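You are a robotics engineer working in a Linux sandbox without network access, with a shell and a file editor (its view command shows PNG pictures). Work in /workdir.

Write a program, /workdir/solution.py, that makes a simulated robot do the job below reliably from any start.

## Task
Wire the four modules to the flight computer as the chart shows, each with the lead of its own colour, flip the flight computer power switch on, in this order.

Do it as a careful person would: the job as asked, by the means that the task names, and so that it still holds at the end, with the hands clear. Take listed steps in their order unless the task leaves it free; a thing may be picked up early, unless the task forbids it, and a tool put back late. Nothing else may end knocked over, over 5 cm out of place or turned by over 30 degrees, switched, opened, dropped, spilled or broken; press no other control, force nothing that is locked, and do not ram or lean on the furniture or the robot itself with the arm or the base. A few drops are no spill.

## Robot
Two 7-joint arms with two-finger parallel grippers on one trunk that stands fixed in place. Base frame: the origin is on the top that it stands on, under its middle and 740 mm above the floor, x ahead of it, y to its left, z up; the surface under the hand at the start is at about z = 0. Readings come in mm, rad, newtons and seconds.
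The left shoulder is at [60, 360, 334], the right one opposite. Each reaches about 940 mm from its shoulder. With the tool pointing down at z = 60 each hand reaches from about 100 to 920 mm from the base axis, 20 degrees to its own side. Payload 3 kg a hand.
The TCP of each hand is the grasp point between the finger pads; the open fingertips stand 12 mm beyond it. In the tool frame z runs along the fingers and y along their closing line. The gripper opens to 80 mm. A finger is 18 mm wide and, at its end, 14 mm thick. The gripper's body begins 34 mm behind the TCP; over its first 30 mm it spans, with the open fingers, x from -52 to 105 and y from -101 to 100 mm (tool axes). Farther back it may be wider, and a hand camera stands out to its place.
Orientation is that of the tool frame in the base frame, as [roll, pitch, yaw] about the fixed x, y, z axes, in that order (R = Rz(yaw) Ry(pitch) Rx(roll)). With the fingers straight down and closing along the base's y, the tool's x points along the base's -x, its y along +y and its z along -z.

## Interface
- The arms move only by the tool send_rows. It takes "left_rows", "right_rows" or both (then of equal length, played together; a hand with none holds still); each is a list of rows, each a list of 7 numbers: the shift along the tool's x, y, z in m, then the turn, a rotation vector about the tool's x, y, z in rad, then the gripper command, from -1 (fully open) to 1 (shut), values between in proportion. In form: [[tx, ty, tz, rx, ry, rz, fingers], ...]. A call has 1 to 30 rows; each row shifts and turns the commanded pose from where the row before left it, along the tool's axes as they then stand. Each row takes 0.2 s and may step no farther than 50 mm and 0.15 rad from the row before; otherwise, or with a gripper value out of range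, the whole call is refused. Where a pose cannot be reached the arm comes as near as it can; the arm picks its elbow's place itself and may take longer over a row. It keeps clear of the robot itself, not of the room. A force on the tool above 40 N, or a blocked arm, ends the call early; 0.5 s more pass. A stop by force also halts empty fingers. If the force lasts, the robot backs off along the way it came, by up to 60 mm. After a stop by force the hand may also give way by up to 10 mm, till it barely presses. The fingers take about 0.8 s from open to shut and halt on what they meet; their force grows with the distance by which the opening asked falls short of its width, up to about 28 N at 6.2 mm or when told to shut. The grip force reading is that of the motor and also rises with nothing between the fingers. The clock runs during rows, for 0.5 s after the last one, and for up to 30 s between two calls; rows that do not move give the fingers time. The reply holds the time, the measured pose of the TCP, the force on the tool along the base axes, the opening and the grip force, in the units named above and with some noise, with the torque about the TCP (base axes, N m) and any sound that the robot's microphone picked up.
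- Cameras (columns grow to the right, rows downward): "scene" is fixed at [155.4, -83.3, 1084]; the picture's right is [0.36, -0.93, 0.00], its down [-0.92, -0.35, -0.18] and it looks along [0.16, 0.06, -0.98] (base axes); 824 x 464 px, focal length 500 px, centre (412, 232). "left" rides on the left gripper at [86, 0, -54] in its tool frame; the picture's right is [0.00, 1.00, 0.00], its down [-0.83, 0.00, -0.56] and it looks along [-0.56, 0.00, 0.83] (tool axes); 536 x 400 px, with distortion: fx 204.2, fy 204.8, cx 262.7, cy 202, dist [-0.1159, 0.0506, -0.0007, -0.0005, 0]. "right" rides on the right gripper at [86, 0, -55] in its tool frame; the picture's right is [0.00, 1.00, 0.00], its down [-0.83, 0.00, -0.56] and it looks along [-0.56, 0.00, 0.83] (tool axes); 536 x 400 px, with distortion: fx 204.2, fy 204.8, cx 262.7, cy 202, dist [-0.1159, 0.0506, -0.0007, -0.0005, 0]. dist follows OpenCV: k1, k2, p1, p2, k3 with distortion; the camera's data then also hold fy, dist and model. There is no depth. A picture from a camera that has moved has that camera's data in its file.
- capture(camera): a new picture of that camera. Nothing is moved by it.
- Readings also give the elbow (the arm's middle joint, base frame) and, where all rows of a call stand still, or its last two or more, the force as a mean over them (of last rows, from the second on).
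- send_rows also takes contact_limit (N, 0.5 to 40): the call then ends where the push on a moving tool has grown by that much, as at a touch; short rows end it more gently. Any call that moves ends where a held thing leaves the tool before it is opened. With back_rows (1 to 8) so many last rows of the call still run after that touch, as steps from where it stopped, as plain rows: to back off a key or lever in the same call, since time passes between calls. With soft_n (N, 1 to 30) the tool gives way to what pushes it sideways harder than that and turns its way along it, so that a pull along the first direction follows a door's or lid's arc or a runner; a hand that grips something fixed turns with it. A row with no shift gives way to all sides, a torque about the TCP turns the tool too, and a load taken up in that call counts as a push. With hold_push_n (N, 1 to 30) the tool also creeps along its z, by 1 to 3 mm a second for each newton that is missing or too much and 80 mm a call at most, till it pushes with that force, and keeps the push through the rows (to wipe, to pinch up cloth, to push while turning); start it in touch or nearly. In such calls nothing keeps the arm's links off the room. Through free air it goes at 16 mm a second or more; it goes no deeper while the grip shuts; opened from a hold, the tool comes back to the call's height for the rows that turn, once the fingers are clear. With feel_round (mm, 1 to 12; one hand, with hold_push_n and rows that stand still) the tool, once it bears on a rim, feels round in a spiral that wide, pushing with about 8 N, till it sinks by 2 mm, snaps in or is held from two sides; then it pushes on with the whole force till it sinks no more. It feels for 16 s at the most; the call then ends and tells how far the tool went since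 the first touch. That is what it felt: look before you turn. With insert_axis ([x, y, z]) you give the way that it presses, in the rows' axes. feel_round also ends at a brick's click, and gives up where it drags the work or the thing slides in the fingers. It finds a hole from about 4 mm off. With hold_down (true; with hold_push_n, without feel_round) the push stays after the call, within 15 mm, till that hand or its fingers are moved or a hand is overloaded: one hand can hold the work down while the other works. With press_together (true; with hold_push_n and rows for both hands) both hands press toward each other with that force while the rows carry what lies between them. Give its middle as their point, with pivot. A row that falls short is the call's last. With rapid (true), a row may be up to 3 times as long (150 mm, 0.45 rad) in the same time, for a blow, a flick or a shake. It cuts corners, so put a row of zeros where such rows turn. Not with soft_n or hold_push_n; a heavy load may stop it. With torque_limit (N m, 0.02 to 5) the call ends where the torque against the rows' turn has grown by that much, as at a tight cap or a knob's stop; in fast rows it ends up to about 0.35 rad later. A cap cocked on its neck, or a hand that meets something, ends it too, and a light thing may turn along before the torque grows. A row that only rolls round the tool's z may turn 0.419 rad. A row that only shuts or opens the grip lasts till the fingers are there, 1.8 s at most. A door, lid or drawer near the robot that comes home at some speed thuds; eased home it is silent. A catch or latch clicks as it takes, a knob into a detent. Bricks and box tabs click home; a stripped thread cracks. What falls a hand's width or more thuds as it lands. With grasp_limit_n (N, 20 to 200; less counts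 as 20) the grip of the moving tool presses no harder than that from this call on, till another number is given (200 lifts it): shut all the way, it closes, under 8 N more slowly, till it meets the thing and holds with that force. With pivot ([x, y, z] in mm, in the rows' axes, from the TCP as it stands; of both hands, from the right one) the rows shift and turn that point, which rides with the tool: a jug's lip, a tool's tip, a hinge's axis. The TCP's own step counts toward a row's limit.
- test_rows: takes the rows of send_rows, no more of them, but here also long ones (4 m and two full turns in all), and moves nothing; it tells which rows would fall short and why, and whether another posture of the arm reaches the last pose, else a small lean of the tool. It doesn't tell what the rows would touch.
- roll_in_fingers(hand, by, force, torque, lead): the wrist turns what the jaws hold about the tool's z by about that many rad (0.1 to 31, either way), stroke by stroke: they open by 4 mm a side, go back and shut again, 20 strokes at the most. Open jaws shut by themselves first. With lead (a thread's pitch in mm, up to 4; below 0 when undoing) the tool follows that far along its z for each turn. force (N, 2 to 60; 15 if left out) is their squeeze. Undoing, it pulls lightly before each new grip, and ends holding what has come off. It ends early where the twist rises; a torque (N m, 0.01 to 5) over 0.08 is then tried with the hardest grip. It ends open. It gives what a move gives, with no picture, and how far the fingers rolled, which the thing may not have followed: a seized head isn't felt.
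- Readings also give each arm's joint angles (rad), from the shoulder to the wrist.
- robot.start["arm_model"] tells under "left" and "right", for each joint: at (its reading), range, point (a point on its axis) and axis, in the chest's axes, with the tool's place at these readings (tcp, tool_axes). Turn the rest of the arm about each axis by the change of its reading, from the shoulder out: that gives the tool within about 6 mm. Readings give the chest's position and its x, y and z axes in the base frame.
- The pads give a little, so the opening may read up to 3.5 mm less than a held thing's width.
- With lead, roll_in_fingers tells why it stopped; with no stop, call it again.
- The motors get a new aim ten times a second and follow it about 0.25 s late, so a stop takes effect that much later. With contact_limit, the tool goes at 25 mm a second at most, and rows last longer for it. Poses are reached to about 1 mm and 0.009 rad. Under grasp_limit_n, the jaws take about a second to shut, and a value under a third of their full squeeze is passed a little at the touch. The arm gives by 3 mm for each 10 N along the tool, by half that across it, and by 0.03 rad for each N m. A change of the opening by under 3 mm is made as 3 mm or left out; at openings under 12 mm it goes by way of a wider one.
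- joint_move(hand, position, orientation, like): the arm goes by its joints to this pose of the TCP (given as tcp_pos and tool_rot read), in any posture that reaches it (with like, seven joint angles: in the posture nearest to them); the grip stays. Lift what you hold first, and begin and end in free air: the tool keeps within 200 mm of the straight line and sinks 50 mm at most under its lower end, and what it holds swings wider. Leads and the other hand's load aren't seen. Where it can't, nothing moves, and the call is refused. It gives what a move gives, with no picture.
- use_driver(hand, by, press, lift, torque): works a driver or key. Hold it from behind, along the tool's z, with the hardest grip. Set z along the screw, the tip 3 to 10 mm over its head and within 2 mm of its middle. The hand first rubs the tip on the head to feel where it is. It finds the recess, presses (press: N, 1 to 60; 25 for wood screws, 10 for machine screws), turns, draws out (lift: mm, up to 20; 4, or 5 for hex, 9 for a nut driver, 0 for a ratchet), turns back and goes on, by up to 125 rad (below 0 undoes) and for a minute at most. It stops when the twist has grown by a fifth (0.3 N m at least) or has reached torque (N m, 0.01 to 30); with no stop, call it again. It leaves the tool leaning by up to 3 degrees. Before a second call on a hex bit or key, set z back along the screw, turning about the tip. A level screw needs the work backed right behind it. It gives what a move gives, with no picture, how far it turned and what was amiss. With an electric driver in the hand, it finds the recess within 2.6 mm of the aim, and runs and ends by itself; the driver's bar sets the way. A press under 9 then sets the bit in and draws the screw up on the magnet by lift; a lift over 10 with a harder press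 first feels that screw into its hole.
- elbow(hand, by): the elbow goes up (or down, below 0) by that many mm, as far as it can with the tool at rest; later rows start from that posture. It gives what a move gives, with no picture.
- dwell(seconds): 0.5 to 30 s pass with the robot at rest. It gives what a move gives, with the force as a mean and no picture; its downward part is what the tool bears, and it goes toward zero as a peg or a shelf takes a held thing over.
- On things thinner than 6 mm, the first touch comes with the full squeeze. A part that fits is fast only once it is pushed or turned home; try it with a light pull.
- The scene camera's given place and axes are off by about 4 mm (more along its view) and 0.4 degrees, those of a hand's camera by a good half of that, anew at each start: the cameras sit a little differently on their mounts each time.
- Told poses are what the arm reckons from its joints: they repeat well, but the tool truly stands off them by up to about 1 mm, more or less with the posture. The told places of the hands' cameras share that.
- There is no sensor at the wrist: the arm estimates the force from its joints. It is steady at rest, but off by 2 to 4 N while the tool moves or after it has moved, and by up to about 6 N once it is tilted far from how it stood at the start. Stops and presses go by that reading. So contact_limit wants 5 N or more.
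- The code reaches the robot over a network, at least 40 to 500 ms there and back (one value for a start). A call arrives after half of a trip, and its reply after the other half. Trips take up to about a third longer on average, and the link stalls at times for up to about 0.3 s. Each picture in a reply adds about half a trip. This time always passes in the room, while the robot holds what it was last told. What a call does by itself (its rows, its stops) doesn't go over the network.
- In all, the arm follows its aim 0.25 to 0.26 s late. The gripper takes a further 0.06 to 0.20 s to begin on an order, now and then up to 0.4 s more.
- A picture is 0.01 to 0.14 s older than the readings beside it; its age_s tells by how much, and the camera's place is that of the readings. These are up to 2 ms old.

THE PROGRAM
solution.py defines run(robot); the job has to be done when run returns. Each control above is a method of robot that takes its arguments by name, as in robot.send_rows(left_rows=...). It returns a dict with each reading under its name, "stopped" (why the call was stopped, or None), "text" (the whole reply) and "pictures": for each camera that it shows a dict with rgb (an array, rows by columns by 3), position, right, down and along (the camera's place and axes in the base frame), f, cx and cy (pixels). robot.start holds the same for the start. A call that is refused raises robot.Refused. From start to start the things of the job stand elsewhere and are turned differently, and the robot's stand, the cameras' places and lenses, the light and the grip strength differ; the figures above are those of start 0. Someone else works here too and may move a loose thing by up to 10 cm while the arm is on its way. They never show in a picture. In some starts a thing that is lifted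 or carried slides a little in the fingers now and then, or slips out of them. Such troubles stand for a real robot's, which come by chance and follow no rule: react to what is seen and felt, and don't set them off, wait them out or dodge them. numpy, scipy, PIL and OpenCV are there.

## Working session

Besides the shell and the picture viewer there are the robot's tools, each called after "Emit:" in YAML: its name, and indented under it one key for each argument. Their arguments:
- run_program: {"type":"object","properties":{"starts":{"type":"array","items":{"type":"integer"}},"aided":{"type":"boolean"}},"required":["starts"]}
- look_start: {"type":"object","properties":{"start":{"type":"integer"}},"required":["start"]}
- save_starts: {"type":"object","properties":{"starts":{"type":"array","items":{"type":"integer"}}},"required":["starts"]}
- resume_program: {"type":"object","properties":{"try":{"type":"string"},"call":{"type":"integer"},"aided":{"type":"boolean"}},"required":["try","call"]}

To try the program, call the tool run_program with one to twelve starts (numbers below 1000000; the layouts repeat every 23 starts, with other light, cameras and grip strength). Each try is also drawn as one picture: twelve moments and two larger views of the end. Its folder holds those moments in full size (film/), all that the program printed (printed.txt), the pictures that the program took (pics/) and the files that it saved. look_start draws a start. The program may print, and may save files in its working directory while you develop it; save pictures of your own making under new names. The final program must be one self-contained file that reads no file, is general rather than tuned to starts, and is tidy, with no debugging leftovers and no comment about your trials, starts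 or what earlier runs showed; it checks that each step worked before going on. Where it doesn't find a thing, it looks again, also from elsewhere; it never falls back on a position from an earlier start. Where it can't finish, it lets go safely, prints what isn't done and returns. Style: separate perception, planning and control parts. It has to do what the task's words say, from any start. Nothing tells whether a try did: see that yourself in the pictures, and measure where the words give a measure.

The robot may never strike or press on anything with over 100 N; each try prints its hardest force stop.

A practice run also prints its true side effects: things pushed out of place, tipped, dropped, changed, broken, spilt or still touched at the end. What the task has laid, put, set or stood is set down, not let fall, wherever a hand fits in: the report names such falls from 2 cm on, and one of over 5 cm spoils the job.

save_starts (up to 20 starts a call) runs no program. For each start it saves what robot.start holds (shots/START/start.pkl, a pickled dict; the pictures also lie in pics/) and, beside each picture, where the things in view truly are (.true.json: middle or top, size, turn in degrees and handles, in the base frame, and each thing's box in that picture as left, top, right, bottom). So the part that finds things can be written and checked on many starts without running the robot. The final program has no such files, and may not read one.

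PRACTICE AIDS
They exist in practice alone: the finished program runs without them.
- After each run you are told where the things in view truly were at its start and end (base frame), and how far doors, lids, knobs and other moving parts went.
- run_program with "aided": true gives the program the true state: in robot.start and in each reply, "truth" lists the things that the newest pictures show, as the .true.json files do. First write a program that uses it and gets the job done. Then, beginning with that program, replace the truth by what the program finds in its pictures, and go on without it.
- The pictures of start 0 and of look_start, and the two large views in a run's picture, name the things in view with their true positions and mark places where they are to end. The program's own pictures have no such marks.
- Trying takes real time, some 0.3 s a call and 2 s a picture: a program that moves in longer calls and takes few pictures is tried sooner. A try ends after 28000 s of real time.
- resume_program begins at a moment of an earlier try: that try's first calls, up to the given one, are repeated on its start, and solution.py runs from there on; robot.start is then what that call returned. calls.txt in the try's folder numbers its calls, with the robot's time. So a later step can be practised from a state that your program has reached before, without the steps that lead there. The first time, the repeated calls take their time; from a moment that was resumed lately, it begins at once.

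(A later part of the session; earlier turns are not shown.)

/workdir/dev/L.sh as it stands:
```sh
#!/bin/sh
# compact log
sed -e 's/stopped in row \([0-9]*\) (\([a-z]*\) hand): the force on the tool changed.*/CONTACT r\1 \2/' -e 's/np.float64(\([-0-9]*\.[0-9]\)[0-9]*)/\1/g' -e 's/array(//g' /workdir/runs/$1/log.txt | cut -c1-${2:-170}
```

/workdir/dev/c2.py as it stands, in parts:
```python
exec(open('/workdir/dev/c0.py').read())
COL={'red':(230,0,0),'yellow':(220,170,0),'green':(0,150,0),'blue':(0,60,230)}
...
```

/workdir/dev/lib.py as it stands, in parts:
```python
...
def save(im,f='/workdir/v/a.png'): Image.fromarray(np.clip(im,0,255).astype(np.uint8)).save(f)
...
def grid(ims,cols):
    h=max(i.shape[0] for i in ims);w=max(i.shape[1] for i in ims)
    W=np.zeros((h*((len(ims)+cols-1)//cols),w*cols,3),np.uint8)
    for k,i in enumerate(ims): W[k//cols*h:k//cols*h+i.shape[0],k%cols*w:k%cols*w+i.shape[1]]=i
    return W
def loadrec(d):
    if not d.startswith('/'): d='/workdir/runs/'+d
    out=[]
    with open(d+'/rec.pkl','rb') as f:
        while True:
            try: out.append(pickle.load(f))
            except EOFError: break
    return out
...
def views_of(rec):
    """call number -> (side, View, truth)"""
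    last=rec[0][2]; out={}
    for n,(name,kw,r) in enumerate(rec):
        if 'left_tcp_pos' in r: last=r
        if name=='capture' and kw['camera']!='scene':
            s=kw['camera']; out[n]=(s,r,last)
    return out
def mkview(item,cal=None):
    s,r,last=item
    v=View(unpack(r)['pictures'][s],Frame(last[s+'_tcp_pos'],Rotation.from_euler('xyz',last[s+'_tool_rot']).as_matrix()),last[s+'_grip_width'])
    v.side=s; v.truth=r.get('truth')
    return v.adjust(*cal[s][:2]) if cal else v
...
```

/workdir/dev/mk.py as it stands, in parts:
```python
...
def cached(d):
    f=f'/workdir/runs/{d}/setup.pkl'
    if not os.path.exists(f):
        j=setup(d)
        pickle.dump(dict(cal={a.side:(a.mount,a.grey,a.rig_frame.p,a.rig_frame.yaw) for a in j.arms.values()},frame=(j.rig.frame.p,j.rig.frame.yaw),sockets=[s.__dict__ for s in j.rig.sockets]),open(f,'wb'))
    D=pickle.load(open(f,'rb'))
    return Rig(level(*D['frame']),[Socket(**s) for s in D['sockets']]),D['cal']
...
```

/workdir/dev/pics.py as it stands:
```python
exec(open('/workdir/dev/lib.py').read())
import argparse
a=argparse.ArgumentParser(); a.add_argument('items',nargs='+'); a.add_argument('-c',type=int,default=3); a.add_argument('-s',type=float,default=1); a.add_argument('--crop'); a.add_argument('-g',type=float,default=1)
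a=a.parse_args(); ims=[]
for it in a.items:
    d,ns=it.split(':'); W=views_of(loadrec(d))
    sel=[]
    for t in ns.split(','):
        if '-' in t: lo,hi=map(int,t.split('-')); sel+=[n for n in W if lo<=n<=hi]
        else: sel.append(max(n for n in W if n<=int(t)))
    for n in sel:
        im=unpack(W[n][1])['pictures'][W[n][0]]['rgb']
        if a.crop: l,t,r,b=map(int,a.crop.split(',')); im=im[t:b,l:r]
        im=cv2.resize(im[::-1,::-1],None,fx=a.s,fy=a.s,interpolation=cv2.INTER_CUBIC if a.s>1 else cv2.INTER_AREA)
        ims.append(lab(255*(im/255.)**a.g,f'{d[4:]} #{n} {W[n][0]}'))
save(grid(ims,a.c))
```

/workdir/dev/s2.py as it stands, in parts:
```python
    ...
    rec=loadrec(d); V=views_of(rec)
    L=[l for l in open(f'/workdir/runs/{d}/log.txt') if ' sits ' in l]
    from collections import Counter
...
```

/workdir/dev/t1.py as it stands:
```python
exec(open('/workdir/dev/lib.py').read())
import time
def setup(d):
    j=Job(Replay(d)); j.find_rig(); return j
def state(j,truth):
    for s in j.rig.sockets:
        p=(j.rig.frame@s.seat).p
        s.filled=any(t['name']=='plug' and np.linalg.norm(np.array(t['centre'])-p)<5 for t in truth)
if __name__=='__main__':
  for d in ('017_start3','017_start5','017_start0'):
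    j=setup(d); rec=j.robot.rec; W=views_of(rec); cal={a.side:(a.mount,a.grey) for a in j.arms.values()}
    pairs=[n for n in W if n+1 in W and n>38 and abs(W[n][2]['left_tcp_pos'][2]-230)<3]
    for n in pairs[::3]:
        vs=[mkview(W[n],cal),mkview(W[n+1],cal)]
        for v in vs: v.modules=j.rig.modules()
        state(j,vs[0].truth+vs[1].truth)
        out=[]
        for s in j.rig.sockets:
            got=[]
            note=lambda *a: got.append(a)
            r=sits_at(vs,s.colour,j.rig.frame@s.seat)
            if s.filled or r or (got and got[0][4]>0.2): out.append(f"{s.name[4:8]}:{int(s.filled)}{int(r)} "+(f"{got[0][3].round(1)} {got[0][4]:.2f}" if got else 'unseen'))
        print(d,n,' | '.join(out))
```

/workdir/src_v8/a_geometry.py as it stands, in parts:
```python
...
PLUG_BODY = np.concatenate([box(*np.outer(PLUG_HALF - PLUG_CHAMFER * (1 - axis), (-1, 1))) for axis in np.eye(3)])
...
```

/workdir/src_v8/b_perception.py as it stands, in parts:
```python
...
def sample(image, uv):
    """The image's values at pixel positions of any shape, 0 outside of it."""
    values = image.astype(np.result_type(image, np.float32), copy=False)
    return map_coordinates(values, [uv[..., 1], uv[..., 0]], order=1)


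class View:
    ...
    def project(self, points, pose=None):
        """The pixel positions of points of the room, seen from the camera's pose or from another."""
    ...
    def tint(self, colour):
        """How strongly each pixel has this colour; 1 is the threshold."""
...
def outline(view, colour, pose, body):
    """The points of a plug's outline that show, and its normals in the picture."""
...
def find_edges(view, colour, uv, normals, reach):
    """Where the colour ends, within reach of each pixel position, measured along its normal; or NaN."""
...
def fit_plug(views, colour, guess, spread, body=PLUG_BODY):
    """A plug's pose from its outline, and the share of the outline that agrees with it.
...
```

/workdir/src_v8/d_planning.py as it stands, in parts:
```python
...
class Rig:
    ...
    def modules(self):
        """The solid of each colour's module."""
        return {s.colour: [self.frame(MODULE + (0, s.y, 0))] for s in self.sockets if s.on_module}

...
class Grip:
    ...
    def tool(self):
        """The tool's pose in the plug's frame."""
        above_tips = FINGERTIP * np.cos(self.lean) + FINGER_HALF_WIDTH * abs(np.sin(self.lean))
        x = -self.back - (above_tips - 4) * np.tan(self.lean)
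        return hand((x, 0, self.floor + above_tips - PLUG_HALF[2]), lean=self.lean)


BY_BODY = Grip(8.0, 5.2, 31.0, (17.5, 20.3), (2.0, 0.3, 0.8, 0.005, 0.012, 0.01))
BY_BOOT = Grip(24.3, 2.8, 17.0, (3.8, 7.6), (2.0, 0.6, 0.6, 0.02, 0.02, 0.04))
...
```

Emit:
run_program:
  starts: [116,119,121,123,124,125,126,127,128,133,135,137]
  aided: true

```text
start 116: the program ran to its end; ended at 847 s after 488 calls; force stops 0; side effects: none; picture: runs/027_start116/film.png
truly, at the start (base frame, mm): data lead middle [245.0, 133.0, 3.0]; plug middle [368.0, 196.0, 7.0], turned -90.0 degrees; plug middle [368.0, 72.0, 7.0], turned -91.0 degrees; data lead middle [406.0, -272.0, 3.0]; plug middle [545.0, -287.0, 7.0], turned -124.0 degrees; plug middle [475.0, -389.0, 7.0], turned -124.0 degrees; data lead middle [319.0, 381.0, 3.0]; plug middle [457.0, 383.0, 7.0], turned -116.0 degrees; plug middle [402.0, 271.0, 7.0], turned -116.0 degrees; data lead middle [275.0, -4.0, 3.0]; plug middle [414.0, 14.0, 7.0], turned -111.0 degrees; plug middle [369.0, -101.0, 7.0], turned -111.0 degrees; flight computer power switch middle [497.0, -70.0, 72.0], turned to -0.0 degrees (shut 0.0, open 50.0); brushless motor middle [764.0, 262.0, 178.0], turned 70.0 degrees; servo middle [870.0, 190.0, 179.0], turned -8.0 degrees; black servo horn middle [890.0, 262.0, 202.0], turned to 25.0 degrees (shut -60.0, open 60.0)
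truly, at the end (base frame, mm): data lead middle [362.0, 131.0, 9.0]; plug middle [440.0, 310.0, 24.0], turned -90.0 degrees; plug middle [440.0, -47.0, 23.0], turned -91.0 degrees; data lead middle [318.0, 130.0, 10.0]; plug middle [440.0, 190.0, 24.0], turned -90.0 degrees; plug middle [441.0, 80.0, 24.0], turned -90.0 degrees; data lead middle [318.0, -136.0, 11.0]; plug middle [440.0, -80.0, 25.0], turned -90.0 degrees; plug middle [440.0, -190.0, 24.0], turned -90.0 degrees; data lead middle [348.0, -147.0, 10.0]; plug middle [440.0, 16.0, 24.0], turned -90.0 degrees; plug middle [440.0, -310.0, 24.0], turned -90.0 degrees; flight computer power switch middle [513.0, -70.0, 72.0], turned to 49.9 degrees (shut 0.0, open 50.0)
truly, parts that move: flight computer power switch turns from 0 (shut) to 50 (open) degrees: -0 at the start, -0 to 49.9 on the way, 49.9 at the end; black servo horn turns from -60 (shut) to 60 (open) degrees: 25 at the start, 25 to 25 on the way, 25 at the end; propeller balancer test button slides from 0 (shut) to 3 (open) mm: -0 at the start, -0 to -0 on the way, -0 at the end
Done: all is wired and the power is on.

start 119: the program ran to its end; ended at 1110 s after 609 calls; force stops 0; side effects: none; picture: runs/027_start119/film.png
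truly, at the start (base frame, mm): data lead middle [286.0, 233.0, 3.0]; plug middle [418.0, 273.0, 7.0], turned -100.0 degrees; plug middle [396.0, 151.0, 7.0], turned -100.0 degrees; data lead middle [149.0, -187.0, 3.0]; plug middle [256.0, -101.0, 7.0], turned -78.0 degrees; plug middle [281.0, -223.0, 7.0], turned -78.0 degrees; data lead middle [287.0, 402.0, 3.0]; plug middle [419.0, 443.0, 7.0], turned -99.0 degrees; plug middle [399.0, 321.0, 7.0], turned -99.0 degrees; data lead middle [340.0, -11.0, 3.0]; plug middle [431.0, 92.0, 7.0], turned -68.0 degrees; plug middle [478.0, -23.0, 7.0], turned -68.0 degrees; flight computer power switch middle [497.0, 30.0, 72.0], turned to -0.0 degrees (shut 0.0, open 50.0); wiring chart middle [624.0, 100.0, 171.0], turned -90.0 degrees; brushless motor middle [764.0, 362.0, 178.0], turned 70.0 degrees; propeller middle [880.0, -110.0, 168.0], turned -2.0 degrees
truly, at the end (base frame, mm): data lead middle [363.0, 230.0, 9.0]; plug middle [440.0, 410.0, 24.0], turned -90.0 degrees; plug middle [440.0, 52.0, 24.0], turned -90.0 degrees; data lead middle [318.0, 235.0, 10.0]; plug middle [440.0, 290.0, 24.0], turned -90.0 degrees; plug middle [440.0, 180.0, 24.0], turned -90.0 degrees; data lead middle [318.0, -36.0, 9.0]; plug middle [440.0, 20.0, 24.0], turned -90.0 degrees; plug middle [440.0, -90.0, 24.0], turned -90.0 degrees; data lead middle [348.0, -47.0, 10.0]; plug middle [440.0, 116.0, 24.0], turned -90.0 degrees; plug middle [440.0, -210.0, 24.0], turned -90.0 degrees; flight computer power switch middle [513.0, 30.0, 72.0], turned to 49.9 degrees (shut 0.0, open 50.0)
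truly, parts that move: flight computer power switch turns from 0 (shut) to 50 (open) degrees: -0 at the start, -0 to 49.9 on the way, 49.9 at the end; propeller balancer test button slides from 0 (shut) to 3 (open) mm: -0 at the start, -0 to -0 on the way, -0 at the end
Looking again, as the plug does not lie free where it was seen.
Looking again, as the plug does not lie free where it was seen.
Done: all is wired and the power is on.

start 121: the program ran to its end; ended at 924 s after 488 calls; force stops 0; side effects: none; picture: runs/027_start121/film.png
truly, at the start (base frame, mm): data lead middle [263.0, 140.0, 3.0]; plug middle [399.0, 159.0, 7.0], turned -109.0 degrees; plug middle [359.0, 42.0, 7.0], turned -109.0 degrees; data lead middle [330.0, -402.0, 3.0]; plug middle [415.0, -294.0, 7.0], turned -65.0 degrees; plug middle [467.0, -407.0, 7.0], turned -65.0 degrees; data lead middle [361.0, 369.0, 3.0]; plug middle [498.0, 362.0, 7.0], turned -120.0 degrees; plug middle [437.0, 254.0, 7.0], turned -120.0 degrees; data lead middle [264.0, -144.0, 3.0]; plug middle [370.0, -56.0, 7.0], turned -77.0 degrees; plug middle [398.0, -177.0, 7.0], turned -77.0 degrees; flight computer power switch middle [497.0, -70.0, 72.0], turned to -0.0 degrees (shut 0.0, open 50.0); brushless motor middle [764.0, 262.0, 178.0], turned 70.0 degrees; wiring chart middle [624.0, 0.0, 171.0], turned -90.0 degrees; servo middle [880.0, 260.0, 179.0], turned 10.0 degrees
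truly, at the end (base frame, mm): data lead middle [363.0, 131.0, 9.0]; plug middle [440.0, 310.0, 24.0], turned -90.0 degrees; plug middle [440.0, -48.0, 24.0], turned -90.0 degrees; data lead middle [318.0, 131.0, 9.0]; plug middle [440.0, 190.0, 24.0], turned -90.0 degrees; plug middle [439.0, 80.0, 23.0], turned -90.0 degrees; data lead middle [318.0, -136.0, 11.0]; plug middle [440.0, -80.0, 25.0], turned -90.0 degrees; plug middle [441.0, -190.0, 24.0], turned -90.0 degrees; data lead middle [348.0, -146.0, 10.0]; plug middle [440.0, 16.0, 24.0], turned -90.0 degrees; plug middle [440.0, -310.0, 24.0], turned -90.0 degrees; flight computer power switch middle [513.0, -70.0, 72.0], turned to 49.9 degrees (shut 0.0, open 50.0)
truly, parts that move: flight computer power switch turns from 0 (shut) to 50 (open) degrees: -0 at the start, -0 to 49.9 on the way, 49.9 at the end
Done: all is wired and the power is on.

start 123: the program ran to its end; ended at 749 s after 461 calls; force stops 0; side effects: none; picture: runs/027_start123/film.png
truly, at the start (base frame, mm): data lead middle [276.0, -28.0, 3.0]; plug middle [395.0, 40.0, 7.0], turned -87.0 degrees; plug middle [402.0, -83.0, 7.0], turned -87.0 degrees; data lead middle [134.0, -152.0, 3.0]; plug middle [270.0, -136.0, 7.0], turned -110.0 degrees; plug middle [227.0, -253.0, 7.0], turned -110.0 degrees; data lead middle [277.0, 293.0, 3.0]; plug middle [369.0, 396.0, 7.0], turned -69.0 degrees; plug middle [414.0, 280.0, 7.0], turned -69.0 degrees; data lead middle [353.0, -162.0, 3.0]; plug middle [488.0, -121.0, 7.0], turned -106.0 degrees; plug middle [455.0, -241.0, 7.0], turned -106.0 degrees; flight computer power switch middle [497.0, -70.0, 72.0], turned to -0.0 degrees (shut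 0.0, open 50.0); brushless motor middle [756.0, 182.0, 178.0], turned 110.0 degrees; brushless motor middle [764.0, 262.0, 178.0], turned 70.0 degrees; propeller balancer test button middle [810.0, 18.0, 197.0], slid to -0.0 (shut 0.0, open 3.0)
truly, at the end (base frame, mm): data lead middle [363.0, 131.0, 9.0]; plug middle [440.0, 310.0, 24.0], turned -90.0 degrees; plug middle [440.0, -48.0, 24.0], turned -90.0 degrees; data lead middle [318.0, 136.0, 9.0]; plug middle [440.0, 190.0, 24.0], turned -90.0 degrees; plug middle [440.0, 80.0, 24.0], turned -90.0 degrees; data lead middle [318.0, -136.0, 11.0]; plug middle [440.0, -80.0, 25.0], turned -90.0 degrees; plug middle [440.0, -190.0, 24.0], turned -90.0 degrees; data lead middle [350.0, -151.0, 9.0]; plug middle [441.0, 16.0, 24.0], turned -90.0 degrees; plug middle [440.0, -310.0, 24.0], turned -90.0 degrees; flight computer power switch middle [513.0, -70.0, 72.0], turned to 49.9 degrees (shut 0.0, open 50.0)
truly, parts that move: flight computer power switch turns from 0 (shut) to 50 (open) degrees: -0 at the start, -0 to 49.9 on the way, 49.9 at the end; propeller balancer test button slides from 0 (shut) to 3 (open) mm: -0 at the start, -0 to -0 on the way, -0 at the end
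Done: all is wired and the power is on.

start 124: the program ran to its end; ended at 845 s after 521 calls; force stops 0; side effects: none; picture: runs/027_start124/film.png
truly, at the start (base frame, mm): data lead middle [196.0, 164.0, 3.0]; plug middle [316.0, 230.0, 7.0], turned -88.0 degrees; plug middle [321.0, 106.0, 7.0], turned -88.0 degrees; data lead middle [157.0, -178.0, 3.0]; plug middle [279.0, -115.0, 7.0], turned -89.0 degrees; data lead middle [299.0, 380.0, 3.0]; plug middle [422.0, 440.0, 7.0], turned -91.0 degrees; plug middle [421.0, 316.0, 7.0], turned -91.0 degrees; data lead middle [243.0, -52.0, 3.0]; plug middle [340.0, 36.0, 7.0], turned -70.0 degrees; plug middle [383.0, -81.0, 7.0], turned -70.0 degrees; flight computer power switch middle [497.0, 30.0, 72.0], turned to -0.0 degrees (shut 0.0, open 50.0); wiring chart middle [624.0, 100.0, 171.0], turned -90.0 degrees; brushless motor middle [764.0, 362.0, 178.0], turned 70.0 degrees; brushless motor middle [756.0, 282.0, 178.0], turned 110.0 degrees; sanding stick middle [845.0, 205.0, 167.0], turned 3.0 degrees
truly, at the end (base frame, mm): data lead middle [362.0, 230.0, 9.0]; plug middle [441.0, 410.0, 24.0], turned -90.0 degrees; plug middle [440.0, 52.0, 25.0], turned -91.0 degrees; data lead middle [318.0, 238.0, 9.0]; plug middle [440.0, 290.0, 24.0], turned -90.0 degrees; plug middle [440.0, 180.0, 24.0], turned -90.0 degrees; data lead middle [318.0, -38.0, 11.0]; plug middle [440.0, 20.0, 25.0], turned -90.0 degrees; plug middle [440.0, -90.0, 24.0], turned -90.0 degrees; data lead middle [348.0, -44.0, 10.0]; plug middle [440.0, 116.0, 24.0], turned -90.0 degrees; plug middle [440.0, -210.0, 24.0], turned -90.0 degrees; flight computer power switch middle [513.0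, 30.0, 72.0], turned to 49.9 degrees (shut 0.0, open 50.0)
truly, parts that move: flight computer power switch turns from 0 (shut) to 50 (open) degrees: -0 at the start, -0 to 49.9 on the way, 49.9 at the end
Done: all is wired and the power is on.

start 125: the program ran to its end; ended at 1162 s after 718 calls; force stops 0; side effects: none; picture: runs/027_start125/film.png
truly, at the start (base frame, mm): data lead middle [223.0, 73.0, 3.0]; plug middle [326.0, 165.0, 7.0], turned -75.0 degrees; plug middle [358.0, 45.0, 7.0], turned -75.0 degrees; data lead middle [259.0, -380.0, 3.0]; plug middle [352.0, -278.0, 7.0], turned -69.0 degrees; plug middle [396.0, -394.0, 7.0], turned -69.0 degrees; data lead middle [301.0, 145.0, 4.0]; plug middle [395.0, 245.0, 7.0], turned -70.0 degrees; plug middle [437.0, 128.0, 7.0], turned -70.0 degrees; data lead middle [295.0, -201.0, 3.0]; plug middle [412.0, -130.0, 7.0], turned -85.0 degrees; plug middle [422.0, -254.0, 7.0], turned -85.0 degrees; flight computer power switch middle [497.0, -70.0, 72.0], turned to -0.0 degrees (shut 0.0, open 50.0); brushless motor middle [764.0, 262.0, 178.0], turned 70.0 degrees; brushless motor middle [756.0, 182.0, 178.0], turned 110.0 degrees; servo middle [880.0, 260.0, 179.0], turned 10.0 degrees
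truly, at the end (base frame, mm): data lead middle [362.0, 131.0, 9.0]; plug middle [440.0, 310.0, 24.0], turned -90.0 degrees; plug middle [440.0, -48.0, 24.0], turned -91.0 degrees; data lead middle [319.0, 128.0, 9.0]; plug middle [440.0, 190.0, 24.0], turned -90.0 degrees; plug middle [440.0, 80.0, 24.0], turned -90.0 degrees; data lead middle [318.0, -140.0, 9.0]; plug middle [440.0, -80.0, 23.0], turned -90.0 degrees; plug middle [440.0, -190.0, 24.0], turned -90.0 degrees; data lead middle [349.0, -146.0, 10.0]; plug middle [440.0, 16.0, 24.0], turned -90.0 degrees; plug middle [440.0, -310.0, 24.0], turned -90.0 degrees; flight computer power switch middle [513.0, -70.0, 72.0], turned to 50.0 degrees (shut 0.0, open 50.0)
truly, parts that move: flight computer power switch turns from 0 (shut) to 50 (open) degrees: -0 at the start, -0 to 50 on the way, 50 at the end
Looking again, as the plug does not lie free where it was seen.
Looking again, as the right arm was stopped on its way.
Done: all is wired and the power is on.

start 126: the program ran to its end; ended at 1033 s after 545 calls; force stops 0; side effects: none; picture: runs/027_start126/film.png
truly, at the start (base frame, mm): data lead middle [151.0, -27.0, 3.0]; plug middle [265.0, 45.0, 8.0], turned -89.0 degrees; plug middle [280.0, -72.0, 7.0], turned -80.0 degrees; data lead middle [330.0, -274.0, 3.0]; plug middle [465.0, -251.0, 7.0], turned -108.0 degrees; plug middle [428.0, -370.0, 7.0], turned -108.0 degrees; data lead middle [168.0, 109.0, 4.0]; plug middle [235.0, 230.0, 7.0], turned -56.0 degrees; plug middle [304.0, 127.0, 7.0], turned -58.0 degrees; data lead middle [244.0, -94.0, 4.0]; plug middle [362.0, -26.0, 7.0], turned -86.0 degrees; plug middle [370.0, -150.0, 7.0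], turned -86.0 degrees; flight computer power switch middle [497.0, -70.0, 72.0], turned to -0.0 degrees (shut 0.0, open 50.0); brushless motor middle [764.0, 262.0, 178.0], turned 70.0 degrees; wiring chart middle [624.0, 0.0, 171.0], turned -90.0 degrees; propeller balancer test button middle [810.0, 18.0, 197.0], slid to -0.0 (shut 0.0, open 3.0)
truly, at the end (base frame, mm): data lead middle [362.0, 131.0, 9.0]; plug middle [440.0, 310.0, 24.0], turned -89.0 degrees; plug middle [440.0, -48.0, 25.0], turned -91.0 degrees; data lead middle [318.0, 129.0, 10.0]; plug middle [440.0, 190.0, 24.0], turned -90.0 degrees; plug middle [440.0, 80.0, 24.0], turned -90.0 degrees; data lead middle [318.0, -133.0, 11.0]; plug middle [440.0, -80.0, 25.0], turned -90.0 degrees; plug middle [440.0, -190.0, 24.0], turned -90.0 degrees; data lead middle [348.0, -147.0, 10.0]; plug middle [440.0, 16.0, 24.0], turned -90.0 degrees; plug middle [440.0, -310.0, 24.0], turned -90.0 degrees; flight computer power switch middle [513.0, -70.0, 72.0], turned to 49.9 degrees (shut 0.0, open 50.0)
truly, parts that move: flight computer power switch turns from 0 (shut) to 50 (open) degrees: -0 at the start, -0 to 49.9 on the way, 49.9 at the end; propeller balancer test button slides from 0 (shut) to 3 (open) mm: -0 at the start, -0 to -0 on the way, -0 at the end
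Done: all is wired and the power is on.

start 127: the program ran to its end; ended at 732 s after 455 calls; force stops 0; side effects: none; picture: runs/027_start127/film.png
truly, at the start (base frame, mm): data lead middle [228.0, 57.0, 3.0]; plug middle [332.0, 148.0, 7.0], turned -76.0 degrees; plug middle [362.0, 28.0, 7.0], turned -76.0 degrees; data lead middle [280.0, -393.0, 3.0]; plug middle [351.0, -276.0, 7.0], turned -58.0 degrees; plug middle [417.0, -381.0, 7.0], turned -58.0 degrees; data lead middle [242.0, 344.0, 3.0]; plug middle [375.0, 381.0, 7.0], turned -101.0 degrees; plug middle [350.0, 259.0, 7.0], turned -101.0 degrees; data lead middle [341.0, -164.0, 3.0]; plug middle [471.0, -119.0, 7.0], turned -98.0 degrees; plug middle [455.0, -242.0, 7.0], turned -98.0 degrees; flight computer power switch middle [497.0, -70.0, 72.0], turned to -0.0 degrees (shut 0.0, open 50.0); brushless motor middle [764.0, 262.0, 178.0], turned 70.0 degrees; wiring chart middle [624.0, 0.0, 171.0], turned -90.0 degrees; propeller middle [880.0, -210.0, 168.0], turned -2.0 degrees
truly, at the end (base frame, mm): data lead middle [362.0, 130.0, 9.0]; plug middle [440.0, 310.0, 24.0], turned -89.0 degrees; plug middle [440.0, -48.0, 24.0], turned -90.0 degrees; data lead middle [318.0, 133.0, 9.0]; plug middle [441.0, 190.0, 24.0], turned -90.0 degrees; plug middle [440.0, 80.0, 24.0], turned -90.0 degrees; data lead middle [318.0, -136.0, 11.0]; plug middle [440.0, -80.0, 25.0], turned -90.0 degrees; plug middle [440.0, -190.0, 24.0], turned -90.0 degrees; data lead middle [349.0, -147.0, 10.0]; plug middle [440.0, 16.0, 24.0], turned -90.0 degrees; plug middle [440.0, -310.0, 24.0], turned -90.0 degrees; flight computer power switch middle [513.0, -70.0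, 72.0], turned to 49.9 degrees (shut 0.0, open 50.0)
truly, parts that move: flight computer power switch turns from 0 (shut) to 50 (open) degrees: -0 at the start, -0 to 49.9 on the way, 49.9 at the end; propeller balancer test button slides from 0 (shut) to 3 (open) mm: -0 at the start, -0 to -0 on the way, -0 at the end
Done: all is wired and the power is on.

start 128: the program ran to its end; ended at 781 s after 463 calls; force stops 0; side effects: none; picture: runs/027_start128/film.png
truly, at the start (base frame, mm): data lead middle [189.0, 62.0, 4.0]; plug middle [303.0, 140.0, 7.0], turned -82.0 degrees; plug middle [318.0, 17.0, 7.0], turned -83.0 degrees; data lead middle [267.0, -368.0, 3.0]; plug middle [378.0, -288.0, 7.0], turned -81.0 degrees; plug middle [398.0, -410.0, 7.0], turned -81.0 degrees; data lead middle [288.0, 129.0, 3.0]; plug middle [349.0, 252.0, 7.0], turned -53.0 degrees; plug middle [424.0, 153.0, 7.0], turned -53.0 degrees; data lead middle [195.0, -86.0, 3.0]; plug middle [318.0, -24.0, 7.0], turned -90.0 degrees; plug middle [318.0, -148.0, 7.0], turned -90.0 degrees; flight computer power switch middle [497.0, -70.0, 72.0], turned to -0.0 degrees (shut 0.0, open 50.0); brushless motor middle [764.0, 262.0, 178.0], turned 70.0 degrees; brushless motor middle [756.0, 182.0, 178.0], turned 110.0 degrees; wiring chart middle [624.0, 0.0, 171.0], turned -90.0 degrees
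truly, at the end (base frame, mm): data lead middle [362.0, 130.0, 9.0]; plug middle [440.0, 310.0, 24.0], turned -89.0 degrees; plug middle [440.0, -48.0, 24.0], turned -90.0 degrees; data lead middle [318.0, 133.0, 9.0]; plug middle [440.0, 190.0, 24.0], turned -90.0 degrees; plug middle [440.0, 80.0, 23.0], turned -90.0 degrees; data lead middle [318.0, -136.0, 11.0]; plug middle [440.0, -80.0, 25.0], turned -90.0 degrees; plug middle [440.0, -190.0, 24.0], turned -90.0 degrees; data lead middle [349.0, -145.0, 10.0]; plug middle [440.0, 16.0, 24.0], turned -90.0 degrees; plug middle [441.0, -310.0, 24.0], turned -90.0 degrees; flight computer power switch middle [513.0, -70.0, 72.0], turned to 49.9 degrees (shut 0.0, open 50.0)
truly, parts that move: flight computer power switch turns from 0 (shut) to 50 (open) degrees: -0 at the start, -0 to 49.9 on the way, 49.9 at the end
Done: all is wired and the power is on.

start 133: the program ran to its end; ended at 793 s after 476 calls; force stops 0; side effects: none; picture: runs/027_start133/film.png
truly, at the start (base frame, mm): data lead middle [196.0, 67.0, 3.0]; plug middle [319.0, 129.0, 7.0], turned -90.0 degrees; plug middle [319.0, 5.0, 7.0], turned -90.0 degrees; data lead middle [267.0, -326.0, 3.0]; plug middle [383.0, -252.0, 7.0], turned -84.0 degrees; plug middle [395.0, -375.0, 7.0], turned -84.0 degrees; data lead middle [283.0, 317.0, 3.0]; plug middle [407.0, 376.0, 7.0], turned -91.0 degrees; plug middle [404.0, 252.0, 7.0], turned -91.0 degrees; data lead middle [270.0, -88.0, 3.0]; plug middle [400.0, -42.0, 7.0], turned -97.0 degrees; plug middle [384.0, -165.0, 7.0], turned -97.0 degrees; flight computer power switch middle [497.0, -70.0, 72.0], turned to -0.0 degrees (shut 0.0, open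 50.0); propeller middle [880.0, -210.0, 168.0], turned -2.0 degrees; brushless motor middle [764.0, 262.0, 178.0], turned 70.0 degrees; propeller middle [880.0, -150.0, 168.0], turned 3.0 degrees
truly, at the end (base frame, mm): data lead middle [362.0, 130.0, 9.0]; plug middle [440.0, 310.0, 23.0], turned -89.0 degrees; plug middle [440.0, -48.0, 25.0], turned -91.0 degrees; data lead middle [318.0, 134.0, 11.0]; plug middle [440.0, 190.0, 25.0], turned -90.0 degrees; plug middle [440.0, 80.0, 24.0], turned -90.0 degrees; data lead middle [318.0, -136.0, 10.0]; plug middle [440.0, -80.0, 25.0], turned -90.0 degrees; plug middle [440.0, -190.0, 24.0], turned -90.0 degrees; data lead middle [348.0, -147.0, 10.0]; plug middle [441.0, 16.0, 24.0], turned -90.0 degrees; plug middle [440.0, -310.0, 24.0], turned -90.0 degrees; flight computer power switch middle [513.0, -70.0, 72.0], turned to 49.9 degrees (shut 0.0, open 50.0)
truly, parts that move: flight computer power switch turns from 0 (shut) to 50 (open) degrees: -0 at the start, -0 to 49.9 on the way, 49.9 at the end
Done: all is wired and the power is on.

start 135: the program ran to its end; ended at 929 s after 572 calls; force stops 0; side effects: none; picture: runs/027_start135/film.png
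truly, at the start (base frame, mm): data lead middle [157.0, 7.0, 3.0]; plug middle [259.0, 100.0, 7.0], turned -75.0 degrees; plug middle [292.0, -20.0, 7.0], turned -75.0 degrees; data lead middle [291.0, -170.0, 3.0]; plug middle [428.0, -181.0, 7.0], turned -121.0 degrees; plug middle [364.0, -287.0, 7.0], turned -121.0 degrees; data lead middle [272.0, 437.0, 3.0]; plug middle [409.0, 422.0, 7.0], turned -123.0 degrees; plug middle [342.0, 318.0, 7.0], turned -123.0 degrees; data lead middle [298.0, -74.0, 5.0]; plug middle [386.0, 28.0, 7.0], turned -68.0 degrees; plug middle [433.0, -87.0, 7.0], turned -68.0 degrees; flight computer power switch middle [497.0, -20.0, 72.0], turned to -0.0 degrees (shut 0.0, open 50.0); propeller middle [880.0, -160.0, 168.0], turned -2.0 degrees; propeller middle [880.0, -100.0, 168.0], turned 3.0 degrees; brushless motor middle [764.0, 312.0, 178.0], turned 70.0 degrees
truly, at the end (base frame, mm): data lead middle [363.0, 180.0, 9.0]; plug middle [440.0, 360.0, 24.0], turned -90.0 degrees; plug middle [440.0, 2.0, 24.0], turned -90.0 degrees; data lead middle [320.0, 180.0, 9.0]; plug middle [440.0, 240.0, 24.0], turned -90.0 degrees; plug middle [440.0, 130.0, 24.0], turned -90.0 degrees; data lead middle [318.0, -84.0, 11.0]; plug middle [440.0, -30.0, 25.0], turned -90.0 degrees; plug middle [440.0, -140.0, 24.0], turned -90.0 degrees; data lead middle [349.0, -95.0, 10.0]; plug middle [440.0, 66.0, 24.0], turned -90.0 degrees; plug middle [440.0, -260.0, 24.0], turned -91.0 degrees; flight computer power switch middle [513.0, -20.0, 72.0], turned to 49.9 degrees (shut 0.0, open 50.0)
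truly, parts that move: flight computer power switch turns from 0 (shut) to 50 (open) degrees: -0 at the start, -0 to 49.9 on the way, 49.9 at the end
Looking again, as the plug does not lie free where it was seen.
Looking again, as the right arm was stopped on its way.
Looking again, as the right arm was stopped on its way.
Looking again, as the right arm was stopped on its way.
Looking again, as the right arm was stopped on its way.
Looking again, as the left arm was stopped on its way.
Done: all is wired and the power is on.

start 137: the program ran to its end; ended at 983 s after 585 calls; force stops 0; side effects: none; picture: runs/027_start137/film.png
truly, at the start (base frame, mm): data lead middle [244.0, 119.0, 3.0]; plug middle [382.0, 126.0, 7.0], turned -114.0 degrees; plug middle [332.0, 13.0, 7.0], turned -114.0 degrees; plug middle [275.0, -118.0, 7.0], turned -90.0 degrees; plug middle [276.0, -242.0, 7.0], turned -90.0 degrees; data lead middle [356.0, 250.0, 3.0]; plug middle [461.0, 339.0, 7.0], turned -76.0 degrees; plug middle [490.0, 219.0, 7.0], turned -76.0 degrees; data lead middle [230.0, 23.0, 4.0]; plug middle [359.0, 70.0, 7.0], turned -96.0 degrees; plug middle [345.0, -53.0, 7.0], turned -96.0 degrees; flight computer power switch middle [497.0, 30.0, 72.0], turned to -0.0 degrees (shut 0.0, open 50.0); brushless motor middle [764.0, 362.0, 178.0], turned 70.0 degrees; brushless motor middle [756.0, 282.0, 178.0], turned 110.0 degrees; wiring chart middle [624.0, 100.0, 171.0], turned -90.0 degrees; servo middle [880.0, 360.0, 179.0], turned 10.0 degrees
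truly, at the end (base frame, mm): data lead middle [363.0, 230.0, 9.0]; plug middle [440.0, 410.0, 24.0], turned -90.0 degrees; plug middle [440.0, 52.0, 24.0], turned -90.0 degrees; data lead middle [318.0, 232.0, 9.0]; plug middle [440.0, 290.0, 24.0], turned -90.0 degrees; plug middle [440.0, 180.0, 24.0], turned -90.0 degrees; data lead middle [318.0, -38.0, 11.0]; plug middle [440.0, 20.0, 25.0], turned -90.0 degrees; plug middle [440.0, -90.0, 24.0], turned -89.0 degrees; data lead middle [348.0, -47.0, 10.0]; plug middle [441.0, 116.0, 24.0], turned -90.0 degrees; plug middle [440.0, -210.0, 23.0], turned -91.0 degrees; flight computer power switch middle [513.0, 30.0, 72.0], turned to 49.9 degrees (shut 0.0, open 50.0)
truly, parts that move: flight computer power switch turns from 0 (shut) to 50 (open) degrees: -0 at the start, -0 to 49.9 on the way, 49.9 at the end
Looking again, as the left arm was stopped on its way.
Done: all is wired and the power is on.
```

```bash
cd /workdir; for s in 116 119 121 123 124 125 126 127 128 133 135 137; do echo "== $s"; dev/S.sh 027_start$s 40 | sed 's/\( t!\)\{3,\}/ t!!!/g; s/<#[0-9]* heard: click>//; s/|#[0-9]* END [0-9]*//' | awk 'NF{n++} /\|[^p]|\|p[^O]|<| c[0-9]|RAKE|t!/{print} END{print n" moves"}' | cut -c1-200; done
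```

```text
== 116
#190 rR 4 [369 72] -1 E 0.14 c203 |p[-2.1 -0.1 -0.8] |fOK
#374 gL 149 [364 349]  green-m 0 c390 |p[-3.6 0.1 -0.6] |fOK
16 moves
== 119
#197 rL 8 [419 270] 15 red-m 0.28 c211 |p[-2.9 -0.2 -0.4] |fOK
#276 yL -242 [250 -190] -14 [289 -250]  |SB#278 plug does not lie free where it 
#310 yL 242 [174 -164] -17 D [158 -45] |pz 12.3
#372 y! yR 20 [193 103] 45 yellow-m 0.28 c386 |p[-6.4 -0.1 0.2] |fOK
#480 gR 116 [314 294] 83 [372 20]  |SB#482 plug does not lie free where it 
#538 gL 0 [371 22] -1 F boot c554 |p[-10.2 0.4 -1.1] |fOK |#572 straighten yellow-m 8.0 19.2 [0.09 0.36 -0.46]  
21 moves
== 121
16 moves
== 123
#126 y! bL 233 [385 -123] -4 D [291 -156] |pz 13.9
13 moves
== 124
17 moves
== 125
#197 rR 18 [336 240] 51 red-m 0.28 |p[0.8 0.2 0.2] |fOK
#258 bR 51 [421 -250] -27 blue-m 0.28 |SB#260 plug does not lie free where it 
#320 yL 41 [191 -74] 46 yellow-m 0.28 |pOK <#337 left hand out of reach, approached as fa> <#338 left hand out of reach, approached as fa> <#339 left hand out of reach, approached as fa> <#340 left ha
#450 gR 0 [371 -80] -3 F boot c456 |SB#456 right arm was stopped on its way
#489 gR 0 [383 -124] 12 F boot |held [0 0 0] [0 0 0] 0.0 5.9
#512 gR 0 [357 -150] -3 F boot |held [0 0 0] [0 0 0] 0.0 5.9
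#537 gR 0 [289 -49] 18 F boot |held [0 0 0] [0 0 0] 0.0 5.9
#560 gR 0 [275 -76] 17 F boot |held [0 0 0] [0 0 0] 0.0 5.6
#586 gR 0 [302 -7] 23 F boot |held [0 0 0] [0 0 0] 0.0 5.6
#614 gR 0 [262 -17] 40 F boot |held [0 0 0] [0 0 0] 0.0 5.6
#640 gL 4 [277 -104] 12 F boot c654 |p[-2 0.5 -1.2] |fOK c670 |#670 straighten red-m 8.0 19.1 [0.98 0.12 -0.45] |#689 straighten blue-m 8.0 19.1 [1.22 1 -0.21]  
25 moves
== 126
#269 g! rR 21 [247 126] 48 red-m 0.28 c286 |p[-6.3 0.2 0.5] |fOK
#471 yR 18 [387 173] -2 yellow-m 0.28 c487 |p[-2.9 0 -0.2] |fOK |#508 straighten yellow-m 8.0 19.0 [0.16 0.57 -0.01]  
16 moves
== 127
#222 bL 0 [374 -110] 18 C 0 |pOK t!
#385 gR 0 [385 -80]  F boot |pOK |#418 straighten yellow-m 8.0 18.9 [1.02 0.06 -0.07]  
14 moves
== 128
#190 rR 20 [308 276] 67 red-m 0.28 c203 |p[-3.7 0.7 -0.3] |fOK
15 moves
== 133
#322 yR 18 [382 177] 6 yellow-m 0.28 c336 |p[-3.4 0.6 0.2] |fOK
#405 gR 0 [373 -78] -3 F boot |pOK |#440 straighten yellow-m 8.0 19.1 [0.47 0.1 -0.63]  
15 moves
== 135
#127 yR -851 [365 -287] -30 [390 -475] -0.28 |SB#129 plug does not lie free where it 
#141 yL 447 [355 -140] -13 D [284 -348] |pz 13.8 c152
#164 bs yR -433 [350 -329] -12 [340 -475] -0.28 c170 |SB#170 right arm was stopped on its way
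#180 bs yR -291 [350 -329] -11 [390 -425] -0.28 c186 |SB#186 right arm was stopped on its way
#277 bs yR -111 [362 -295] -7 [265 125] -0.28 c283 |SB#283 right arm was stopped on its way
#317 yR -238 [346 -323] -44 [390 -350] -0.28 c323 |SB#323 right arm was stopped on its way
#333 bL 23 [286 -290] -84 blue-m 0 c349 |p[-4.2 0.5 0 ] |fOK
#364 yL 72 [373 -299] -40 yellow-m 0.28 c370 |SB#370 left arm was stopped on its way
21 moves
== 137
#146 gR 417 [379 333] -7 D [302 355] |pz 14.1
#488 gL 0 [371 -7] -3 F boot c494 |SB#494 left arm was stopped on its way
20 moves
```

```bash
cd /workdir; grep -n "held" runs/027_start125/log.txt | tail -8 | cut -c1-100; python3 dev/pics.py 027_start125:499,522,547,570,596,650 -c 3 -s 1
```

```text
187:#498 held [0. 0. 0.] [0. 0. 0.] 0.0 5.9
198:#522 held [0. 0. 0.] [0. 0. 0.] 0.0 5.9
209:#546 held [0. 0. 0.] [0. 0. 0.] 0.0 5.9
220:#572 held [0. 0. 0.] [0. 0. 0.] 0.0 5.6
231:#599 held [0. 0. 0.] [0. 0. 0.] 0.0 5.6
242:#626 held [0. 0. 0.] [0. 0. 0.] 0.0 5.6
253:#649 held [0.95 0.03 0.2 ] [ 0.03 -0.12  0.03] 1.0 5.3
256:#655   . send_rows 1077.7 the left tool went since the first touch: [1.4, -0.3, 0.5] heard: snap
```

View /workdir/v/a.png

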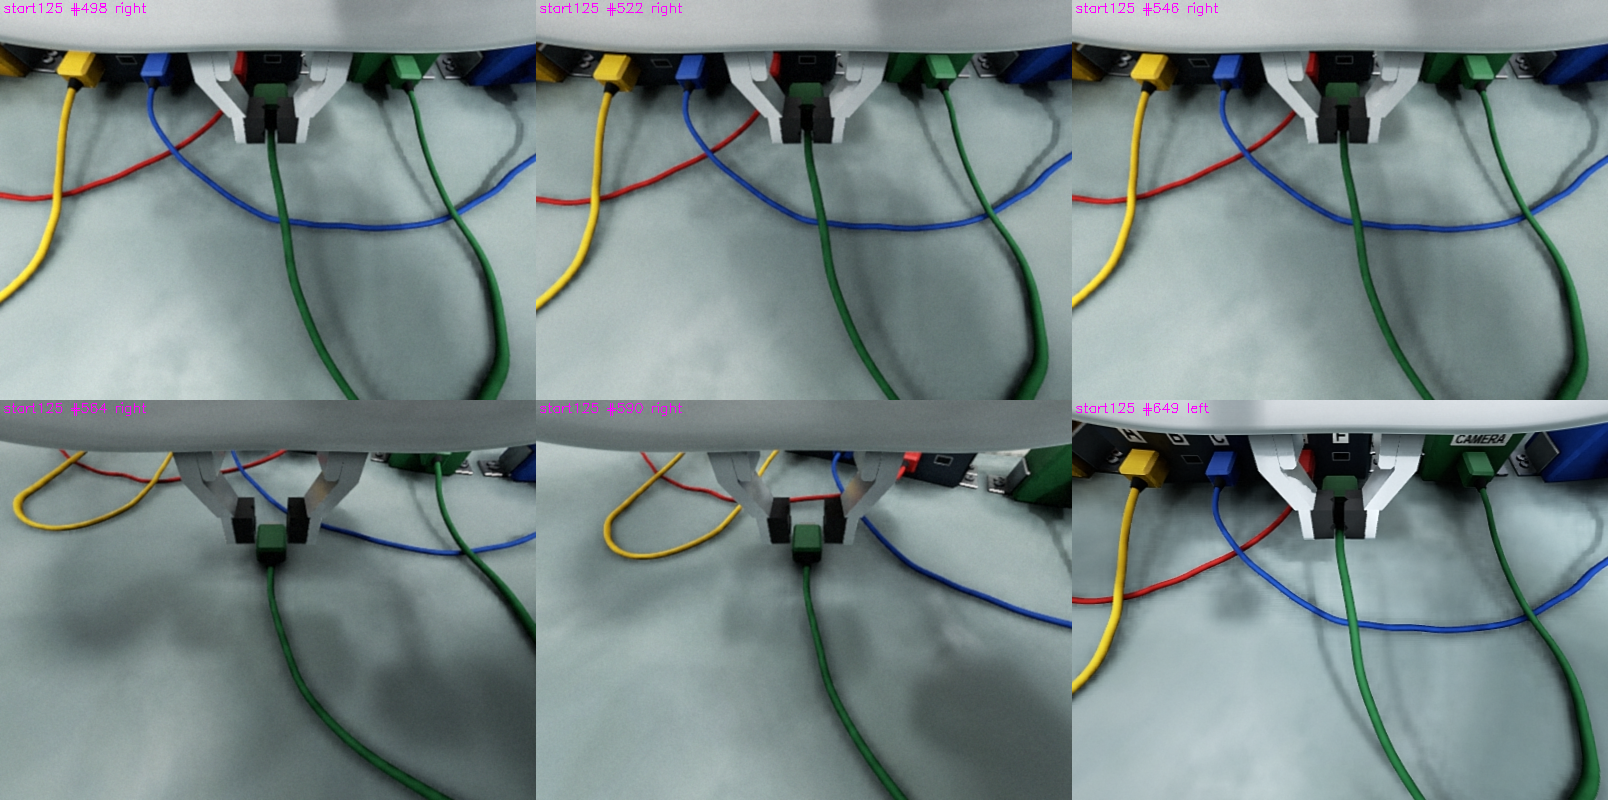

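```bash
cd /workdir; cat dev/mk.py | head -40; cat dev/c0.py | head -30
```

```text
# cache of rig + calibration per run, and survey pairs
__name__='x'
exec(open('/workdir/dev/t1.py').read())
import os
def cached(d):
    f=f'/workdir/runs/{d}/setup.pkl'
    if not os.path.exists(f):
        j=setup(d)
        pickle.dump(dict(cal={a.side:(a.mount,a.grey,a.rig_frame.p,a.rig_frame.yaw) for a in j.arms.values()},frame=(j.rig.frame.p,j.rig.frame.yaw),sockets=[s.__dict__ for s in j.rig.sockets]),open(f,'wb'))
    D=pickle.load(open(f,'rb'))
    return Rig(level(*D['frame']),[Socket(**s) for s in D['sockets']]),D['cal']
def surveys(d):
    rig,cal=cached(d); W=views_of(loadrec(d))
    for n in W:
        if n+1 in W and n>38 and abs(W[n][2]['left_tcp_pos'][2]-230)<6 and W[n][0]=='left':
            vs=[mkview(W[n],cal),mkview(W[n+1],cal)]
            for v in vs: v.modules=rig.modules()
            truth=(vs[0].truth or [])+(vs[1].truth or [])
            for s in rig.sockets:
                p=(rig.frame@s.seat).p
                s.filled=any(t['name']=='plug' and np.linalg.norm(np.array(t['centre'])-p)<5 for t in truth)
            yield n,rig,vs,truth
# cache first surveys (all views before the first move) of runs
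exec(open('/workdir/dev/mk.py').read())
def first_views(d):
    rig,cal=cached(d); W=views_of(loadrec(d))
    P=[n for n in W if n+1 in W and n>34 and abs(W[n][2]['left_tcp_pos'][2]-230)<6 and W[n][0]=='left' and W[n+1][0]=='right']
    return rig,cal,W,P
def views_at(W,cal,rig,n):
    ms=[]
    while n in W and n+1 in W and len(ms)<8 and W[n][2]['left_tcp_pos'][2]>160: ms+=[n,n+1]; n+=3
    vs=[mkview(W[m],cal) for m in ms]
    for v in vs: v.modules=rig.modules()
    truth=sum([v.truth or [] for v in vs],[])
    for s in rig.sockets:
        p=(rig.frame@s.seat).p
        s.filled=any(t['name']=='plug' and np.linalg.norm(np.array(t['centre'])-p)<5 for t in truth)
    return vs
```

```bash
cd /workdir; cat > /tmp/h.py <<'E'
exec(open('/workdir/dev/c0.py').read())
ims=[]
for it in sys.argv[1:]:
    d,n=it.split(':'); rig,cal=cached(d); W=views_of(loadrec(d)); v=mkview(W[int(n)],cal); v.modules=rig.modules()
    log=open(f'/workdir/runs/{d}/log.txt').read().split('\n'); mv=[l for l in log if ' MOVE ' in l and int(l.split()[0][1:])<int(n)][-1].split()
    col=mv[2]; grip=BY_BOOT if mv[-2]=='24.3' else replace(BY_BODY,lean=float(mv[-1]))
    pose=v.tool@grip.tool.inv
    pts,nrm=outline(v,col,pose,PLUG_BODY); uv=v.project(pose(pts)); e=find_edges(v,col,uv,nrm,7)
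    print(it,len(pts),np.isfinite(e).sum(),'inner',sample(v.tint(col),uv-2*nrm).round(1),'outer',sample(v.tint(col),uv+2.5*nrm).round(1), fit_plug([v],col,pose,grip.play)[1])
    c=v.project(pose.p).astype(int); S=6; sl=np.s_[c[1]-35:c[1]+35,c[0]-40:c[0]+40]
    a=cv2.resize(np.clip(v.rgb[sl]*1.8,0,255).astype(np.uint8),None,fx=S,fy=S,interpolation=cv2.INTER_NEAREST)
    b=cv2.resize(np.clip(v.tint(col)[sl]*100,0,255).astype(np.uint8),None,fx=S,fy=S,interpolation=cv2.INTER_NEAREST)[...,None].repeat(3,2)
    for p,ok in zip(uv,np.isfinite(e)):
        for im in (a,b): cv2.circle(im,tuple(((p-c+(40,35)+0.5)*S).astype(int).tolist()),2,(0,255,0) if ok else (255,0,0),-1)
    ims+=[a,np.ascontiguousarray(b)]
save(grid(ims,4))
E
grep -h "held" runs/02[67]*/log.txt | awk '{q=$(NF-1); w=$NF; k=(w<10?"boot":"body"); b=(q<0.3?"<0.3":q<0.6?"<0.6":"ok"); c[k" "b]++} END{for(x in c)print x,c[x]}'; grep -H "held" runs/02[67]*/log.txt | awk '$(NF-1)<0.5' | cut -c1-110; python3 /tmp/h.py 027_start125:498 027_start125:649 026_start63:$(grep "held" runs/026_start63/log.txt | awk '$(NF-1)<0.3{print substr($1,2)}' | head -1)
```

```text
boot <0.3 6
body <0.3 1
boot ok 24
body ok 185
runs/026_start63/log.txt:#416 held [0. 0. 0.] [0. 0. 0.] 0.0 19.3
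runs/027_start125/log.txt:#498 held [0. 0. 0.] [0. 0. 0.] 0.0 5.9
runs/027_start125/log.txt:#522 held [0. 0. 0.] [0. 0. 0.] 0.0 5.9
runs/027_start125/log.txt:#546 held [0. 0. 0.] [0. 0. 0.] 0.0 5.9
runs/027_start125/log.txt:#572 held [0. 0. 0.] [0. 0. 0.] 0.0 5.6
runs/027_start125/log.txt:#599 held [0. 0. 0.] [0. 0. 0.] 0.0 5.6
runs/027_start125/log.txt:#626 held [0. 0. 0.] [0. 0. 0.] 0.0 5.6
027_start125:498 2 2 inner [1.6 1.2] outer [1. 0.] 0.0
027_start125:649 9 9 inner [1.4 1.4 1.5 1.6 1.6 1.6 1.6 1.6 1.5] outer [0. 0. 0. 0. 0. 0. 0. 0. 0.] 1.0
026_start63:416 11 0 inner [0. 0. 0. 0. 0. 0. 0. 0. 3. 3. 3.] outer [0.  0.  0.  0.  0.  0.  0.  0.  2.5 2.5 2.5] 0.0
```

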